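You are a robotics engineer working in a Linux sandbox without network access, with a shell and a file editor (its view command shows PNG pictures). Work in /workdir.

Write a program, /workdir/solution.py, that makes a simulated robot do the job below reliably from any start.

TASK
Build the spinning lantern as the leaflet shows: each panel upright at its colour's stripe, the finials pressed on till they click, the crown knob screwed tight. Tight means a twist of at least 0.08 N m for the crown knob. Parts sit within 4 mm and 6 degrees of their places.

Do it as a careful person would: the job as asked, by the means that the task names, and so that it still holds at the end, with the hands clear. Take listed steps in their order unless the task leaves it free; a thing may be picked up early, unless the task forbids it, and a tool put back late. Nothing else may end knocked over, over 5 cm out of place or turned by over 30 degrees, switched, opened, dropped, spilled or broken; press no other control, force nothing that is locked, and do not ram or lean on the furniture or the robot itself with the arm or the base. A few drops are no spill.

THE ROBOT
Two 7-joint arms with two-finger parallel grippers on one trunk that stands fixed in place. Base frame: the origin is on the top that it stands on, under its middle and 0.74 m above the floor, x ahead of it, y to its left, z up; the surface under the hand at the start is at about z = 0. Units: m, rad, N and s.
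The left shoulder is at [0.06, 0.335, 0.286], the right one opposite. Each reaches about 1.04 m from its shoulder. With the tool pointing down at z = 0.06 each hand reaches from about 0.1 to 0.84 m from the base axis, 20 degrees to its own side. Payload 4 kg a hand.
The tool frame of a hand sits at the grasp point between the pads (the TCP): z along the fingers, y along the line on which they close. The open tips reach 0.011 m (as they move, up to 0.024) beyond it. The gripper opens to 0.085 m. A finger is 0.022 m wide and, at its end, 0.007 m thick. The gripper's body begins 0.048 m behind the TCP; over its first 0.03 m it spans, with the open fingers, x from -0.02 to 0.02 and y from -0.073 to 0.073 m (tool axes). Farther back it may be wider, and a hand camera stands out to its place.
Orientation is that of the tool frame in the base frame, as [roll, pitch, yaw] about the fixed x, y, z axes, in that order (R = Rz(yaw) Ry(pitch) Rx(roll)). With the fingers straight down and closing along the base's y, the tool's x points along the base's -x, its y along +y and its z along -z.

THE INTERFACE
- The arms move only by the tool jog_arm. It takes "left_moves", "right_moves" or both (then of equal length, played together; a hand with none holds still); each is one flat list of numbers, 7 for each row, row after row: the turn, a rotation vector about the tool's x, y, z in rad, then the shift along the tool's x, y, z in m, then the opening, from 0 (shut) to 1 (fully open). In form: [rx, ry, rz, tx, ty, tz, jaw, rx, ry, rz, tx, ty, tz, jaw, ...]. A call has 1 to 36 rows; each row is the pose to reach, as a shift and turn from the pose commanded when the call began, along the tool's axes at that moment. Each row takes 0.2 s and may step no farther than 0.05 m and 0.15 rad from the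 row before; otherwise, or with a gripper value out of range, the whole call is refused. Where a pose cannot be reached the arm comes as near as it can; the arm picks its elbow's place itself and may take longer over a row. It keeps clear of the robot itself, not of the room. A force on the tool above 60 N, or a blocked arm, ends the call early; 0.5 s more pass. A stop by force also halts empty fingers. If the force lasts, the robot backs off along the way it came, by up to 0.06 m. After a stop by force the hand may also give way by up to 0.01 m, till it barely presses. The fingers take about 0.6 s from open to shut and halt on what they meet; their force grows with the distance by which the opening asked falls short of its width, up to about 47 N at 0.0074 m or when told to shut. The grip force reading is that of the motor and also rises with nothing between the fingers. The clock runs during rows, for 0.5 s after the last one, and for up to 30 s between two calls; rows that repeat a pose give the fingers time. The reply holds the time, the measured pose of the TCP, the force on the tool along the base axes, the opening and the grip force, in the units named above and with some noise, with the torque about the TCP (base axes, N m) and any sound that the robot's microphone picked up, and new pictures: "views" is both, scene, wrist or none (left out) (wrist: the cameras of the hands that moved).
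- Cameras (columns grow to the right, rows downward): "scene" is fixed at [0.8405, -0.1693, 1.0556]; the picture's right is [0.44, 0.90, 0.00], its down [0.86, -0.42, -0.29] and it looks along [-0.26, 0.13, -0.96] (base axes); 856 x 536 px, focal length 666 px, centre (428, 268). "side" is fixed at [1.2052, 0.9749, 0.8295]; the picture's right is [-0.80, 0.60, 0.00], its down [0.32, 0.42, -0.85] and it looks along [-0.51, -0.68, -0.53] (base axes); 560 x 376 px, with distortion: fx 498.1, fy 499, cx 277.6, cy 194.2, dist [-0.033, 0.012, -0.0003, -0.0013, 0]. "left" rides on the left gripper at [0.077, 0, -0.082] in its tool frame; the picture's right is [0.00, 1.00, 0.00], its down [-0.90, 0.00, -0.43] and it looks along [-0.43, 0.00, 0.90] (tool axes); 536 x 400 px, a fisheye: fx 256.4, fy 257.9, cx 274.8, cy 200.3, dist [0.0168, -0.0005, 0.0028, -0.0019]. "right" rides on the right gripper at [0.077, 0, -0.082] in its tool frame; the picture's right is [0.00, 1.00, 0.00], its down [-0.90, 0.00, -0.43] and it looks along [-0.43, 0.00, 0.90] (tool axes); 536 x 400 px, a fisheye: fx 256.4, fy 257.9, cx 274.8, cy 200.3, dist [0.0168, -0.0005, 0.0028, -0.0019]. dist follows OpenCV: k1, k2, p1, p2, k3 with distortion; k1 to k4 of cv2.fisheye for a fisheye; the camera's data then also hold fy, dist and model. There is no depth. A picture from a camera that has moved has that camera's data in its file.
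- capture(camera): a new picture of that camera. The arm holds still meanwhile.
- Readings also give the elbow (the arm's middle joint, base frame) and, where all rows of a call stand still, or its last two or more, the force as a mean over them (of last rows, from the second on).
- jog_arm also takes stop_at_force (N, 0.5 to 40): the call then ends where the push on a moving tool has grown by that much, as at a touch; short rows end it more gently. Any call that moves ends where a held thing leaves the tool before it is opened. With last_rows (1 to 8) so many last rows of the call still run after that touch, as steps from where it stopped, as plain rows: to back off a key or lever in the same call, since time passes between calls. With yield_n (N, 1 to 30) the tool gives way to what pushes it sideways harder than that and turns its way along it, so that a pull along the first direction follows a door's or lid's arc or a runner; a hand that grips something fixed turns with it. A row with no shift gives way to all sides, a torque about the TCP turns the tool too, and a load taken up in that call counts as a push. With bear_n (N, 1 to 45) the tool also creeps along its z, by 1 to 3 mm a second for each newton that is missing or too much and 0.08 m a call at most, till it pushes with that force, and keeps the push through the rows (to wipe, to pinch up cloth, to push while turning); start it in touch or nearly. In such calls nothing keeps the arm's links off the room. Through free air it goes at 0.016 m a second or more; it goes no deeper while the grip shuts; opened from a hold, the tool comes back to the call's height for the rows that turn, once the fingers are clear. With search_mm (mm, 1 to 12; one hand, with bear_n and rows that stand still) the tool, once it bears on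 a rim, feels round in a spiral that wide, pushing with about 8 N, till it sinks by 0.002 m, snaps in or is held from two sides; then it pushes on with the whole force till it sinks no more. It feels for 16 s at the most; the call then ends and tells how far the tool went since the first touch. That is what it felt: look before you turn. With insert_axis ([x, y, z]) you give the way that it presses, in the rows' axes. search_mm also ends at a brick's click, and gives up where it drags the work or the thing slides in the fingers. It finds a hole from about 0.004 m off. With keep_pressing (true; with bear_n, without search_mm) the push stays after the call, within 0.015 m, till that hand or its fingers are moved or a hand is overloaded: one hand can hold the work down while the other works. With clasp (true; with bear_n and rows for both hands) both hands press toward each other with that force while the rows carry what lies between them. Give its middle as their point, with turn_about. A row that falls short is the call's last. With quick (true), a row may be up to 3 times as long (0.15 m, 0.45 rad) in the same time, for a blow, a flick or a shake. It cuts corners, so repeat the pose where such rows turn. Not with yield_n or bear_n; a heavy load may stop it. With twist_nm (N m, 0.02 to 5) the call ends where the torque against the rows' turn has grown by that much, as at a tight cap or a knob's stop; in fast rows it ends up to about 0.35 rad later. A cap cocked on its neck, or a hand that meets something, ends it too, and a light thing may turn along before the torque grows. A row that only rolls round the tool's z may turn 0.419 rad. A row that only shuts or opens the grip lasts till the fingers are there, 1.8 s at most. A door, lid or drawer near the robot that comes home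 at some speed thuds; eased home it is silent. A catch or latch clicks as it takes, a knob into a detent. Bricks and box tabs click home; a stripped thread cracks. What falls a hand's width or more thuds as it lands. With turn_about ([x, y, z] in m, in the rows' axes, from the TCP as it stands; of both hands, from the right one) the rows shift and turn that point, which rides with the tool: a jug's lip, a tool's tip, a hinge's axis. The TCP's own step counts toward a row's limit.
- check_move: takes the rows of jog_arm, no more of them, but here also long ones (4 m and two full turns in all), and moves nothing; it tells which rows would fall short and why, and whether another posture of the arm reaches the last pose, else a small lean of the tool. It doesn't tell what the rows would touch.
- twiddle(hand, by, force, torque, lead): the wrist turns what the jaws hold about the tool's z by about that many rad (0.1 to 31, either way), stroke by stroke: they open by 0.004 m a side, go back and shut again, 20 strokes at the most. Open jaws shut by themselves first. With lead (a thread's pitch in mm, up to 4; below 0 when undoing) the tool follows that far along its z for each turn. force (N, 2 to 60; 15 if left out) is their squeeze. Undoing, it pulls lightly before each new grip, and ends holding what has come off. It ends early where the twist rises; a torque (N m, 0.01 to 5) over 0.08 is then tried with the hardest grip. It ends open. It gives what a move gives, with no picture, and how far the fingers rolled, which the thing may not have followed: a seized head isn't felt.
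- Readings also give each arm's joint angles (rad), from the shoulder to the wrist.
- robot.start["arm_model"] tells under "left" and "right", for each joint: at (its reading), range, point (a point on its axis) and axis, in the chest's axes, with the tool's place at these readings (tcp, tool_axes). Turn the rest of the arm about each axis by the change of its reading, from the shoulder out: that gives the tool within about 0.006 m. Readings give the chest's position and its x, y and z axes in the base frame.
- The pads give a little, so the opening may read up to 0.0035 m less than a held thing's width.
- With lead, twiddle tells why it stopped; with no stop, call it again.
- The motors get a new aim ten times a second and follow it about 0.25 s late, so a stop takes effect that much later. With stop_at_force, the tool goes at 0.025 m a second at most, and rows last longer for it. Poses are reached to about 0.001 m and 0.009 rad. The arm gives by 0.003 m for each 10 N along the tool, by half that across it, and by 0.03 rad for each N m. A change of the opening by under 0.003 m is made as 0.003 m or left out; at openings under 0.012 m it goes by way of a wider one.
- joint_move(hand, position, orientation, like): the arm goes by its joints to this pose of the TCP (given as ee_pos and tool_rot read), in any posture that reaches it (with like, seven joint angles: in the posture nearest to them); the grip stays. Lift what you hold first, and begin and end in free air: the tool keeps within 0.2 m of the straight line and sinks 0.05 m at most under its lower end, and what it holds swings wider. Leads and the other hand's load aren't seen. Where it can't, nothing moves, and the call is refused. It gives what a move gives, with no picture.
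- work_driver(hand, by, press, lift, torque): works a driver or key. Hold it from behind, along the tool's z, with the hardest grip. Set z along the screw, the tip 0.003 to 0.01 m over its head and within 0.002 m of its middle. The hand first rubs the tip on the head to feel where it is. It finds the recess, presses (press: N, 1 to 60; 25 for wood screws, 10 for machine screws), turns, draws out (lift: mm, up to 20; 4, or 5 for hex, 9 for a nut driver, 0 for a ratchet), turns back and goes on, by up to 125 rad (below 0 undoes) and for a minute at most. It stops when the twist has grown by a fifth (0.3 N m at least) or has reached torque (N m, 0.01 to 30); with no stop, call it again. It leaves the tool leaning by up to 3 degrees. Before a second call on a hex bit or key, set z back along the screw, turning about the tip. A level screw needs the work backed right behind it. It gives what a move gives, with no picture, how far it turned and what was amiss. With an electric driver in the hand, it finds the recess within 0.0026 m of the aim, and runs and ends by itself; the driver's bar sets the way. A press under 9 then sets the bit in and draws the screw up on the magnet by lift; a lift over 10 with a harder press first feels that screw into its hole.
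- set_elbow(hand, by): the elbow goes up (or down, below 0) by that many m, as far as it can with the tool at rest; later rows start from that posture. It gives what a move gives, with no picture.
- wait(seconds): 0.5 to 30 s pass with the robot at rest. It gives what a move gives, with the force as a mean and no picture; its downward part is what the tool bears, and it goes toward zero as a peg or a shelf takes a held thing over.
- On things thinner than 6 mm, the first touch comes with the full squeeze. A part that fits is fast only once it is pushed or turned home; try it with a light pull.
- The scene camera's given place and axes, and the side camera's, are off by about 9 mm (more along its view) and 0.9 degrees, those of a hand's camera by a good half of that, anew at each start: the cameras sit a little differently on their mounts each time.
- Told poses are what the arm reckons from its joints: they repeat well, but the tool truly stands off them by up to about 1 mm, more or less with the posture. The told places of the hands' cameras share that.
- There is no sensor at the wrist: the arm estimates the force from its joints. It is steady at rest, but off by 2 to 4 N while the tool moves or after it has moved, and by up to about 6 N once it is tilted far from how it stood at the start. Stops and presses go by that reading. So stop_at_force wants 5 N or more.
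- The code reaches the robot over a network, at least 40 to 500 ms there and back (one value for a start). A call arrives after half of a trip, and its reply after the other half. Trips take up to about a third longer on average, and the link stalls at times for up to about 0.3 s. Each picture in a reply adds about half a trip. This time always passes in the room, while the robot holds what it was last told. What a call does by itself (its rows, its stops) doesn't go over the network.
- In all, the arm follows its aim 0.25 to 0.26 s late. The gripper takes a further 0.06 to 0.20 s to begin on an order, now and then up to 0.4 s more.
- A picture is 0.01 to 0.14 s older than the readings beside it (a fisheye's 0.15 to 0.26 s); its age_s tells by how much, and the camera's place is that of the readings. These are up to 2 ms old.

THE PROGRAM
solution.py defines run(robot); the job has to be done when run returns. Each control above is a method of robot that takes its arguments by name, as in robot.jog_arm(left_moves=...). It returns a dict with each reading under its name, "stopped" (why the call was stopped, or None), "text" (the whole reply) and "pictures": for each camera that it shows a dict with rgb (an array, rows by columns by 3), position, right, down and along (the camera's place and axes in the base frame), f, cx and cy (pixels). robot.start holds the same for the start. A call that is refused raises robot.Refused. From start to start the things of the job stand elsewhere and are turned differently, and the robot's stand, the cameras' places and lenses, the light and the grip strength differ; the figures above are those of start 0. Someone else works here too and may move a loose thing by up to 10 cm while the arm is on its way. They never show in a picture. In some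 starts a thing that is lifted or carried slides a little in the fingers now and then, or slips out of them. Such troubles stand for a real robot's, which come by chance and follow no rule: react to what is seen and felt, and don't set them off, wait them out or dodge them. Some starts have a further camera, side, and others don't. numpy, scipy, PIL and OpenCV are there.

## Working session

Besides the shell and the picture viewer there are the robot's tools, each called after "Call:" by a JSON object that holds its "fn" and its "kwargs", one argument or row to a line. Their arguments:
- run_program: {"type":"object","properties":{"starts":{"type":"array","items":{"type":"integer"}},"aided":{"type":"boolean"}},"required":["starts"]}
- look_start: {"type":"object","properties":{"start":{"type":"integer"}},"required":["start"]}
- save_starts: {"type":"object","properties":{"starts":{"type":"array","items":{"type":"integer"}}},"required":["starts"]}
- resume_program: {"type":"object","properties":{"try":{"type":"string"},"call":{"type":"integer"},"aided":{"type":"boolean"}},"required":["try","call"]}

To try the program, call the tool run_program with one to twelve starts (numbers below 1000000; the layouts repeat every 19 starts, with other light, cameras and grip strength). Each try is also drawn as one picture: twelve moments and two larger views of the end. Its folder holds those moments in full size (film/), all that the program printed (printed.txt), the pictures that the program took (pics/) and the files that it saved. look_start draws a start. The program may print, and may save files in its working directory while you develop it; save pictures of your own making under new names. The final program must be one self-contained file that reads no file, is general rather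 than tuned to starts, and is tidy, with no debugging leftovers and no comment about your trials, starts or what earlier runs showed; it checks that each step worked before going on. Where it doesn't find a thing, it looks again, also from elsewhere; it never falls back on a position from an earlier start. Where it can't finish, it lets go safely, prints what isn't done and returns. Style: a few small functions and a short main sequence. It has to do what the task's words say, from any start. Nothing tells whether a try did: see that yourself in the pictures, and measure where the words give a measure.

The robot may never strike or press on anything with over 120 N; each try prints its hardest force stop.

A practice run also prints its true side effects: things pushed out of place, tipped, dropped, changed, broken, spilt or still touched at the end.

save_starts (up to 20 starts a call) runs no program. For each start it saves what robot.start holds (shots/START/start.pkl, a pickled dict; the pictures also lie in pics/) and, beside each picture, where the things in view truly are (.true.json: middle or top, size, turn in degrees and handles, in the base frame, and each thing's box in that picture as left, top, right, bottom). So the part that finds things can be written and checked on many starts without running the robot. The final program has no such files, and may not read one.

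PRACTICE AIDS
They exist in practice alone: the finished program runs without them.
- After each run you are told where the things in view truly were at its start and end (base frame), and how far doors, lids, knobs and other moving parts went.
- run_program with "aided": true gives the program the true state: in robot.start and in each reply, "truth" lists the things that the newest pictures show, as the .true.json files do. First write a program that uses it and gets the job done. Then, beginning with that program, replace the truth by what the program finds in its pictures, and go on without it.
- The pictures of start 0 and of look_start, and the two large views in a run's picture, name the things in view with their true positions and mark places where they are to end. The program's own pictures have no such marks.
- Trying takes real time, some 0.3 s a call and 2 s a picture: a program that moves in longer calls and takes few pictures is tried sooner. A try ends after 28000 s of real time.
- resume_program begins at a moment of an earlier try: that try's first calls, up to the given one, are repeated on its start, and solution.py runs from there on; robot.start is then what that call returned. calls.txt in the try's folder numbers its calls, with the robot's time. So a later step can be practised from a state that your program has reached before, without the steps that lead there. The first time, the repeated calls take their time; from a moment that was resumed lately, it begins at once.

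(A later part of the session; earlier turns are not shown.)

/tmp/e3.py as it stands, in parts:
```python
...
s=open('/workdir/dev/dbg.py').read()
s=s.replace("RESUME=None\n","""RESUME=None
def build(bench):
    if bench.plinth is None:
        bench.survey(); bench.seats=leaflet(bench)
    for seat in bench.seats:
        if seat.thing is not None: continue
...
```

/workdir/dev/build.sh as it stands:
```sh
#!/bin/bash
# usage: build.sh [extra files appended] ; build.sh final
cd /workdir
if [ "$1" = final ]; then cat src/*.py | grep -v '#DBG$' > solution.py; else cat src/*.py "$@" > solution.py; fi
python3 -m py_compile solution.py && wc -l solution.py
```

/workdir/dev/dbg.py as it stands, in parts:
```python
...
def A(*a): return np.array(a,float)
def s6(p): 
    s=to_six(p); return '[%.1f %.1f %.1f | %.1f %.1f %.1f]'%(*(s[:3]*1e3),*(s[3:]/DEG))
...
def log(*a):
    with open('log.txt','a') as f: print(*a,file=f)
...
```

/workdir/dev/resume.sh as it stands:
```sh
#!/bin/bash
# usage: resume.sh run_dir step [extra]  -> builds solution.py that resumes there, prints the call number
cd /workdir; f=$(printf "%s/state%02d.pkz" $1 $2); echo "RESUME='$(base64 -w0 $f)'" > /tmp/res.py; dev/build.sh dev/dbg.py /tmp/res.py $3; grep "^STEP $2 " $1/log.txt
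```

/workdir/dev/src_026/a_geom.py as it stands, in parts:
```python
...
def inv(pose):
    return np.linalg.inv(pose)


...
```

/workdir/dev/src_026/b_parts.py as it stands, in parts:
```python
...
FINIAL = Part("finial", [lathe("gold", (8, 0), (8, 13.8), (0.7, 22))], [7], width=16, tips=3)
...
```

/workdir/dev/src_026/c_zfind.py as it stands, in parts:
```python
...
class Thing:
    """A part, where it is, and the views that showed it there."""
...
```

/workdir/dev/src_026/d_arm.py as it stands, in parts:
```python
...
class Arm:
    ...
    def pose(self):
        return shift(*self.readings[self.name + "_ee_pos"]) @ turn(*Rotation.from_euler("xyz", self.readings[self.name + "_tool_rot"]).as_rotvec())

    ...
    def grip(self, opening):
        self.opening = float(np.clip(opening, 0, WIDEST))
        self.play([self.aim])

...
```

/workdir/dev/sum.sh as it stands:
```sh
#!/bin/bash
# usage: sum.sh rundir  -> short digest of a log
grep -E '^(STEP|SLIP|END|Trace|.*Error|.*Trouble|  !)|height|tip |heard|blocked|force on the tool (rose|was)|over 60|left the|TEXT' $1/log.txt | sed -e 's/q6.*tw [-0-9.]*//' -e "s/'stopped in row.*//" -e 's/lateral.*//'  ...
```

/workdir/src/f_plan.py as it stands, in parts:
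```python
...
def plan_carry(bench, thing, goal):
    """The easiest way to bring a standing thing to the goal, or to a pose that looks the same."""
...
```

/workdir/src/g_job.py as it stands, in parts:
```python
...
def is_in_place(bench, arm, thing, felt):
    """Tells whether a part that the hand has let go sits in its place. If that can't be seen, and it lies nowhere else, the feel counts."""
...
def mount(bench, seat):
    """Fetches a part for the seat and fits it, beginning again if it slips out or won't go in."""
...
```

```bash
cd /workdir; sed -n 568p runs/026_start72/log.txt; cat > dev/x_r.py <<'E'
# harness: resumes 026:69 after the slip of a finial, 026:72 with a swung panel in the hand
def build(bench):
    global pick
    for a in bench.arms: a.aim=a.pose; a.opening=a.gap
    seat=next(s for s in bench.seats if s.thing is None)
    if seat.part is FINIAL:
        arm=bench.arms[1]
        bench.loose.remove(min((t for t in bench.loose if t.part is FINIAL),key=lambda t:np.linalg.norm(t.middle-A(.651,.411,.016))))
        is_in_place(bench,arm,Thing(seat.part,bench.plinth.pose@seat.pose),False)
        for seat in bench.seats:
            if seat.thing is None: mount(bench,seat)
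    else:
        arm=bench.arms[0]; thing=next(t for t in bench.loose if t.part is seat.part)
        plan=plan_carry(bench,thing,bench.plinth.pose@seat.pose); log('GRIP',s6(plan.grip.pose))
        bench.loose.remove(thing); arm.load,arm.source,arm.span,arm.opening=Thing(seat.part,inv(plan.grip.hold)),thing.pose,seat.part.width,0
        real=pick
        def once(*a):
            global pick
            pick=real; return plan
        pick=once
        mount(bench,seat); print('mounted')
E
dev/resume.sh runs/026_start72 11 dev/x_r.py
```

```text
PICK yellow panel right cost 0.53 grip [-0.0 -18.1 87.0 | 122.0 122.0 -10.7] open 15 own 0.1 hold [-0.0 -18.1 87.0 | 122.0 122.0 -10.7] at [585.0 -320.9 8.0 | -0.1 -2.0 -2.7] goal [515.0 33.4 26.0 | 0.0 -0.0 -14.1]
1874 solution.py
STEP 11 yellow panel call 303 cpu 69 wall 1112
```

Call:
{"fn": "resume_program", "kwargs": {
  "try": "026_start72",
  "call": 319
}}

```text
start 72: the program ran to its end; ended at 788 s after 69 calls; force stops 0; side effects: none; picture: runs/027_start72/film.png
truly, at the start (base frame, m): lantern plinth middle [0.57, 0.019, 0.013], turned 165.0 degrees; battery tea light middle [0.695, -0.384, 0.015], turned 20.0 degrees; battery tea light middle [0.67, -0.186, 0.019], turned 22.0 degrees; lantern spindle middle [0.552, 0.168, 0.068], turned 88.0 degrees; picture drum middle [0.594, -0.136, 0.028], turned -138.0 degrees; vane wheel middle [0.495, -0.141, 0.018], turned 162.0 degrees; grooved post middle [0.656, 0.164, 0.082], turned 88.0 degrees; grooved post middle [0.604, 0.166, 0.082], turned 88.0 degrees; grooved post middle [0.5, 0.169, 0.082], turned 88.0 degrees; grooved post middle [0.448, 0.171, 0.082], turned 88.0 degrees; red lantern panel middle [0.642, -0.325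, 0.061], turned 87.0 degrees; yellow lantern panel middle [0.584, -0.322, 0.061], turned 87.0 degrees; green lantern panel middle [0.526, -0.319, 0.061], turned 87.0 degrees; blue lantern panel middle [0.468, -0.316, 0.061], turned 87.0 degrees; roof frame middle [0.51, 0.364, 0.023], turned 70.0 degrees; corner finial middle [0.659, 0.224, 0.019], turned 88.0 degrees
truly, at the end (base frame, m): lantern plinth middle [0.57, 0.019, 0.013], turned 165.0 degrees; battery tea light middle [0.597, 0.012, 0.029], turned 9.0 degrees; battery tea light middle [0.542, 0.026, 0.029], turned 36.0 degrees; lantern spindle middle [0.57, 0.019, 0.068], turned -143.0 degrees; picture drum middle [0.57, 0.019, 0.091], turned -126.0 degrees; vane wheel middle [0.57, 0.019, 0.121], turned 165.0 degrees; grooved post middle [0.609, -0.048, 0.081], turned 75.0 degrees; grooved post middle [0.637, 0.058, 0.081], turned 76.0 degrees; grooved post middle [0.502, -0.02, 0.081], turned 74.0 degrees; grooved post middle [0.531, 0.087, 0.081], turned 75.0 degrees; red lantern panel middle [0.641, -0.325, 0.061], turned 87.0 degrees; yellow lantern panel middle [0.517, 0.034, 0.079], turned 75.0 degrees; green lantern panel middle [0.556, -0.034, 0.079], turned -14.0 degrees; blue lantern panel middle [0.623, 0.004, 0.079], turned -105.0 degrees; roof frame middle [0.51, 0.364, 0.023], turned 70.0 degrees; corner finial middle [0.659, 0.224, 0.019], turned 88.0 degrees
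mounted
```

```bash
cd /workdir; grep -v "^    [lr] #\|  view" runs/027_start72/log.txt | cut -c1-190 | head -70; dev/resume.sh runs/026_start69 16 dev/x_r.py
```

```text
GRIP [-0.0 -18.1 87.0 | 122.0 122.0 -10.7]
STEP 11 yellow panel call 303 cpu 1 wall 868
  fit lantern plinth v90 sup 0.81/633 d [-0.2 -0.0 0.5 | 0.0 -0.0 -0.6] at [568.6 20.0 0.5 | 0.0 -0.0 165.3]
  fit lantern plinth v91 sup 0.74/528 d [-2.8 0.2 -0.2 | 0.0 0.0 0.0] at [571.2 19.0 0.2 | -0.0 0.0 165.3]
  fit load yellow panel v90 sup 0.19/133 d [0.6 21.5 3.9 | 17.5 -0.3 0.2] at [512.6 20.6 201.5 | 17.3 -2.1 -14.1]
  fit load yellow panel v91 sup 0.19/133 d [0.6 21.5 3.9 | 17.5 -0.3 0.2] at [512.6 20.6 201.5 | 17.3 -2.1 -14.1]
   in hand change [1.2 0.4 5.7 | -0.3 17.5 -0.1] first 0.15
  ! hold lost
  fit shown yellow panel v92 sup 0.92/96 d [0.2 32.8 27.4 | 33.9 -0.4 0.3] at [520.8 102.4 238.4 | 58.9 -0.6 -0.0]
  fit shown yellow panel v93 sup 0.92/96 d [0.2 32.8 27.4 | 33.9 -0.4 0.3] at [520.8 102.4 238.4 | 58.9 -0.6 -0.0]
   in hand change [-3.5 -0.1 -3.1 | -0.5 33.9 -0.2]
   fitting cost 26.21
  fit shown yellow panel v94 sup 0.83/117 d [0.3 0.2 -0.2 | -0.4 -0.1 -0.1] at [520.1 62.5 222.3 | -0.8 48.5 -173.0]
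  fit shown yellow panel v95 sup 0.83/117 d [0.3 0.2 -0.2 | -0.4 -0.1 -0.1] at [520.1 62.5 222.3 | -0.8 48.5 -173.0]
   in hand change [0.5 0.1 -0.4 | -0.0 -0.4 0.2]
HANDOVER to left cost 9.45 grip [-0.0 -48.4 22.5 | -69.3 69.3 69.3] hand [520.1 92.2 266.7 | -45.7 -45.6 -80.7]
   fitting cost 26.17
  fit shown yellow panel v96 sup 0.65/222 d [2.8 -0.2 -3.5 | 1.2 -1.8 -0.5] at [517.7 -208.9 212.7 | 3.2 -21.5 178.5]
  fit shown yellow panel v97 sup 0.65/222 d [2.8 -0.2 -3.5 | 1.2 -1.8 -0.5] at [517.7 -208.9 212.7 | 3.2 -21.5 178.5]
   in hand change [4.2 -1.8 -0.7 | 0.5 -1.2 -1.8]
HANDOVER to right cost 0.64 grip [-0.0 -18.1 87.0 | 122.0 122.0 -10.7] hand [520.9 -212.0 301.5 | 20.2 -17.0 88.2]
   fitting cost 0.28
  fit lantern plinth v98 sup 0.83/625 d [0.1 -0.1 0.1 | 0.0 0.0 -0.0] at [568.5 20.0 0.5 | 0.0 -0.0 165.3]
  fit lantern plinth v99 sup 0.73/529 d [-2.6 0.6 -0.3 | 0.0 0.0 -0.0] at [570.9 18.8 0.2 | -0.0 0.0 165.3]
  fit load yellow panel v98 sup 0.81/228 d [-0.8 -1.9 2.5 | -1.0 0.5 0.1] at [504.6 -1.5 205.6 | -1.0 0.7 -14.5]
  fit load yellow panel v99 sup 0.81/228 d [-0.8 -1.9 2.5 | -1.0 0.5 0.1] at [504.6 -1.5 205.6 | -1.0 0.7 -14.5]
   in hand change [-0.7 -0.2 -2.9 | 0.5 -1.0 -0.1] first 0.83
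  fit host post v98 sup 0.84/93 d [0.0 -0.0 -0.0 | 0.1 0.0 0.1] at [501.3 -19.1 10.5 | -0.0 0.1 165.3]
  fit host post v99 sup 0.84/93 d [0.0 -0.0 -0.0 | 0.1 0.0 0.1] at [501.3 -19.1 10.5 | -0.0 0.1 165.3]
  fit host post v98 sup 0.72/116 d [0.0 -0.1 -0.0 | 0.0 0.1 -0.1] at [529.4 87.4 10.6 | -0.2 0.0 165.2]
  fit host post v99 sup 0.72/116 d [0.0 -0.1 -0.0 | 0.0 0.1 -0.1] at [529.4 87.4 10.6 | -0.2 0.0 165.2]
   offsets [[-0.1, 0.2, -0.0], [-0.3, 0.3, -0.0]]
   height -0.7 lateral [ 0.303  -0.4403]
  fit lantern plinth v100 sup 0.85/1017 d [-0.4 0.4 -0.3 | -0.0 -0.0 -0.1] at [568.8 19.5 0.3 | 0.0 -0.0 165.2]
  fit lantern plinth v101 sup 0.73/423 d [-2.4 0.1 -0.1 | 0.0 0.0 0.0] at [571.1 18.8 0.2 | -0.0 -0.0 165.2]
  fit placed yellow panel v100 sup 0.71/259 d [-0.2 -0.2 -0.7 | 0.4 0.1 -0.0] at [515.9 33.8 25.6 | -0.1 0.6 165.1]
  fit placed yellow panel v101 sup 0.71/259 d [-0.2 -0.2 -0.7 | 0.4 0.1 -0.0] at [515.9 33.8 25.6 | -0.1 0.6 165.1]
END wall 1217
1874 solution.py
STEP 16 finial call 359 cpu 76 wall 1493
```

Call:
{"fn": "resume_program", "kwargs": {
  "try": "026_start69",
  "call": 367
}}

```text
start 69: the program ran to its end; ended at 1300 s after 162 calls; force stops 0; side effects: none; picture: runs/028_start69/film.png
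truly, at the start (base frame, m): lantern plinth middle [0.555, 0.077, 0.013], turned 89.0 degrees; battery tea light middle [0.705, -0.122, 0.016], turned -44.0 degrees; battery tea light middle [0.712, -0.243, 0.014], turned 155.0 degrees; lantern spindle middle [0.565, 0.216, 0.068], turned 92.0 degrees; picture drum middle [0.627, -0.059, 0.025], turned -104.0 degrees; vane wheel middle [0.478, -0.103, 0.018], turned -52.0 degrees; grooved post middle [0.669, 0.22, 0.082], turned 92.0 degrees; grooved post middle [0.617, 0.218, 0.082], turned 92.0 degrees; grooved post middle [0.513, 0.214, 0.082], turned 92.0 degrees; grooved post middle [0.461, 0.212, 0.082], turned 92.0 degrees; red lantern panel middle [0.65, -0.275, 0.061], turned 90.0 degrees; yellow lantern panel middle [0.592, -0.275, 0.061], turned 90.0 degrees; green lantern panel middle [0.534, -0.275, 0.061], turned 90.0 degrees; blue lantern panel middle [0.476, -0.275, 0.061], turned 90.0 degrees; roof frame middle [0.461, 0.394, 0.023], turned -168.0 degrees; corner finial middle [0.643, 0.258, 0.016], turned 60.0 degrees
truly, at the end (base frame, m): lantern plinth middle [0.555, 0.077, 0.013], turned 89.0 degrees; battery tea light middle [0.556, 0.105, 0.029], turned -47.0 degrees; battery tea light middle [0.554, 0.049, 0.029], turned -90.0 degrees; lantern spindle middle [0.555, 0.077, 0.068], turned 63.0 degrees; picture drum middle [0.555, 0.077, 0.091], turned -88.0 degrees; vane wheel middle [0.554, 0.077, 0.121], turned -22.0 degrees; grooved post middle [0.501, 0.133, 0.081], turned 89.0 degrees; grooved post middle [0.609, 0.021, 0.081], turned 90.0 degrees; grooved post middle [0.611, 0.131, 0.081], turned 89.0 degrees; grooved post middle [0.499, 0.023, 0.081], turned 91.0 degrees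; red lantern panel middle [0.61, 0.076, 0.079], turned -91.0 degrees; yellow lantern panel middle [0.556, 0.132, 0.079], turned 179.0 degrees; green lantern panel middle [0.499, 0.078, 0.079], turned 89.0 degrees; blue lantern panel middle [0.554, 0.021, 0.079], turned 179.0 degrees; roof frame middle [0.554, 0.076, 0.151], turned 179.0 degrees; corner finial middle [0.499, 0.023, 0.153], turned 34.0 degrees
```

```bash
cd /workdir; grep -v "^    [lr] #\|  view\|  fit " runs/028_start69/log.txt | cut -c1-170 | head -70
```

```text
   review crown knob 0.76/128 [-3.4778 -6.1176  1.6166]
found finial [563.2 392.7 17.3 | -16.0 89.0 16.0] 0.67
STEP 16 finial call 365 cpu 2 wall 1105
PICK finial left cost 2.50 grip [19.7 0.0 20.0 | -0.0 -120.0 -0.0] open 28 own 0.0 hold [19.7 0.0 20.0 | -0.0 -120.0 -0.0] at [638.2 248.7 16.0 | -90.6 -52.5 -90.6] goal 
  ! not sighted
   review crown knob 0.74/108 [ 0.2169  0.0929 -0.5068]
   review finial 0.65/62 [ 0.3463  0.1412 -0.2146]
found finial [634.1 250.5 15.8 | -46.6 81.0 46.6] 0.75
PICK finial left cost 1.04 grip [19.8 0.0 18.5 | -0.0 -112.0 -0.0] open 28 own 0.0 hold [19.8 0.0 18.5 | -0.0 -112.0 -0.0] at [634.1 250.5 16.0 | -90.8 -52.3 -90.8] goal 
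   stood at -0.0
PICK finial left cost 0.16 grip [0.0 -0.0 27.5 | -180.0 0.0 0.0] open 28 own 0.0 hold [0.0 -0.0 27.5 | -180.0 0.0 0.0] at [640.0 380.0 8.0 | 0.0 0.0 0.0] goal [498.7 23.3
   in hand change [-0.0 0.0 1.4 | -0.0 -0.4 0.0] first 0.87
   offsets [[-0.1, -0.4, -0.0]]
   height 0.6 lateral [ 0.4026 -0.6111]
   tip at 0.5
STEP 17 finial call 410 cpu 7 wall 1280
PICK finial left cost 7.02 grip [17.2 -4.4 11.4 | 46.7 -80.9 -46.7] open 30 own 5.7 hold [17.2 -4.4 11.4 | 46.7 -80.9 -46.7] at [563.6 392.9 16.0 | -116.6 -20.2 -116.6] g
SLIP finial [494.9 419.6 83.5 | 58.3 170.3 0.0]
   review crown knob 0.81/132 [-0.4823 -0.6536  0.1579]
found finial [503.9 421.9 16.1 | 125.3 4.2 -125.3] 0.98
PICK finial left cost 2.22 grip [19.7 -0.0 -5.7 | 90.0 -0.0 -155.9] open 28 own 2.2 hold [19.7 -0.0 -5.7 | 90.0 -0.0 -155.9] at [503.9 421.9 16.0 | 3.0 -90.0 3.0] goal [4
   stood at -0.0
PICK finial left cost 0.75 grip [19.1 0.0 21.1 | -0.0 -128.0 -0.0] open 28 own 0.0 hold [19.1 0.0 21.1 | -0.0 -128.0 -0.0] at [460.0 350.0 16.0 | -69.3 -69.3 -69.3] goal 
   stood at 0.4
PICK finial left cost 0.16 grip [0.0 -0.0 27.5 | -180.0 0.0 0.0] open 28 own 0.0 hold [0.0 -0.0 27.5 | -180.0 0.0 0.0] at [520.0 350.0 8.0 | 0.0 0.0 0.0] goal [501.2 132.
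   in hand change [0.0 0.0 0.1 | 0.0 0.2 0.0] first 0.95
   offsets [[-0.1, 0.2, 0.0]]
   height 1.2 lateral [ 0.3389 -0.4372]
   tip at 0.9
STEP 18 crown knob call 473 cpu 12 wall 1486
PICK crown knob left cost 2.25 grip [19.0 -0.0 1.4 | 109.6 -0.0 -142.8] open 38 own 2.2 hold [19.0 -0.0 1.4 | 109.6 -0.0 -142.8] at [581.6 369.1 21.0 | -18.4 -88.6 -18.5]
   stood at 0.0
PICK crown knob left cost 0.22 grip [17.6 0.0 19.9 | -0.0 -136.0 -0.0] open 38 own 0.0 hold [17.6 0.0 19.9 | -0.0 -136.0 -0.0] at [520.0 350.0 21.0 | -69.3 -69.3 -69.3] g
   stood at -1.3
PICK crown knob left cost 0.01 grip [0.0 -0.0 27.0 | -180.0 0.0 0.0] open 38 own 0.0 hold [0.0 -0.0 27.0 | -180.0 0.0 0.0] at [550.0 380.0 8.0 | 0.0 0.0 0.0] goal [553.7 
   in hand change [0.0 0.1 0.1 | -0.0 0.2 0.0] first 0.77
   offsets [[-0.1, 0.2, -0.2]]
   height 0.3 lateral [-0.214   0.0929]
      TEXT fingers rolled: 15.882 | strokes: 6 [-0.1, 0.45, -0.15]
      TEXT fingers rolled: 12.392 | strokes: 5 [0.05, 0.44, -0.05]
      TEXT fingers rolled: 8.762 | strokes: 5 | stopped: the twist at the wrist rose to the torque asked for [-0.28, 0.29, -0.07]
END wall 2237
```

View /workdir/runs/028_start69/film.png

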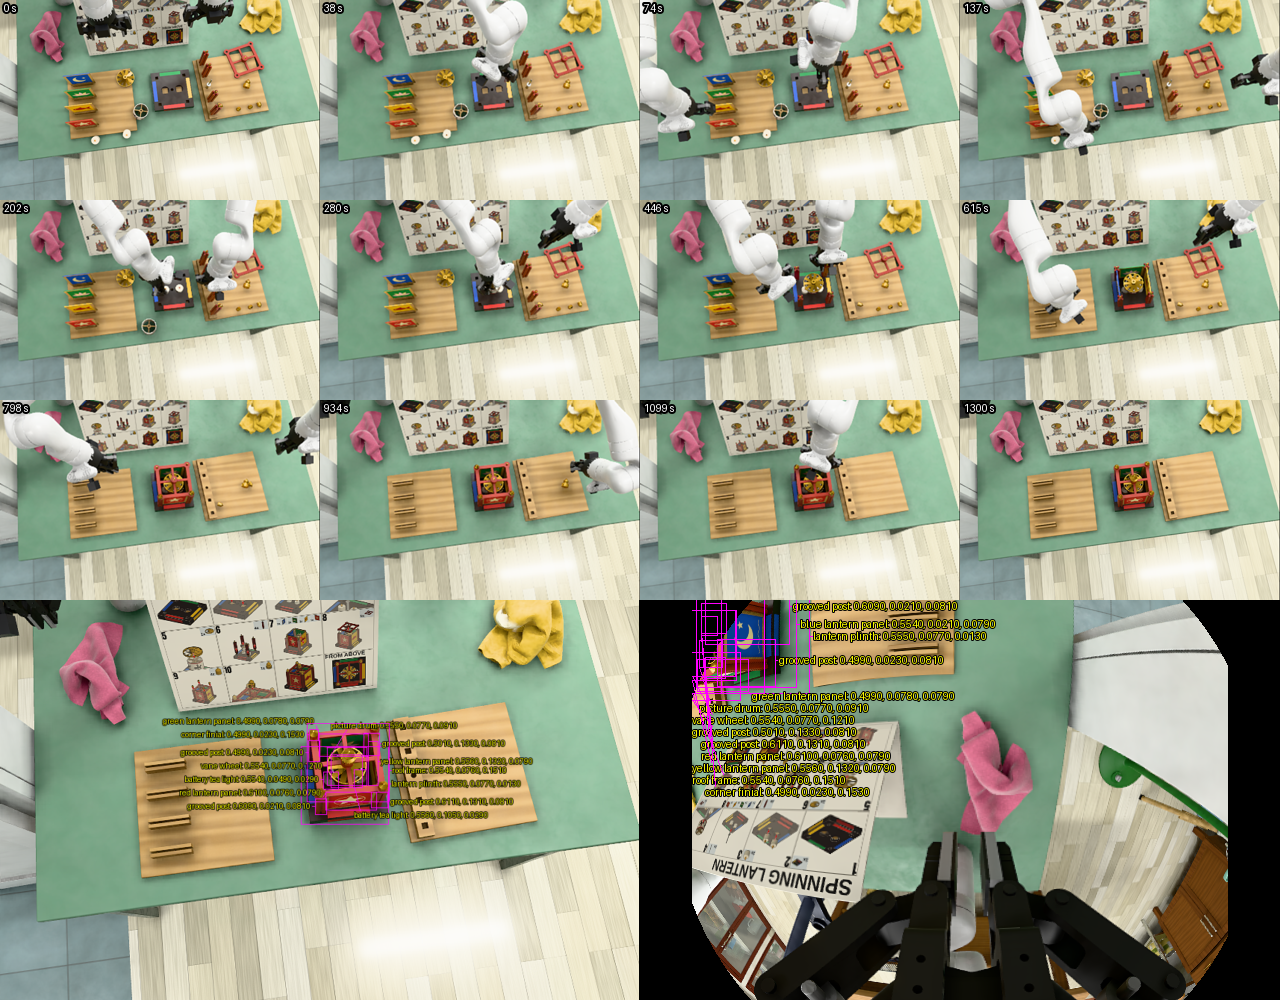

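```bash
cd /workdir; cp -r src dev/src_029; dev/build.sh dev/dbg.py; cat dev/digest.sh
```

```text
1852 solution.py
#!/bin/bash
# usage: digest.sh RUN [width]
for r in /workdir/runs/$(printf %03d $((10#$1)))_*; do echo "== $(basename $r) $(cat $r/printed.txt | tr '\n' ' ')"; /workdir/dev/sum.sh $r ${2:-150} | grep -vE '^STEP [0-9]+ [a-z ]+ #[0-9]+ \|   height -?[0-2]\.[0-9] ( \|   tip at -?[01]\.[0-9])?$' | grep -vE '^$|^END' | sed -e 's/ *TEXT fingers rolled: \([0-9.]*\) | strokes: [0-9]*/ roll \1/' -e 's/| stopped: the twist at the wrist rose to the torque asked for/TIGHT/' -e 's/ \[[-0-9., ]*\]$//' | awk '/^ +roll/{printf "%s",$0;next}{printf "\n%s",$0}'; echo; done
```

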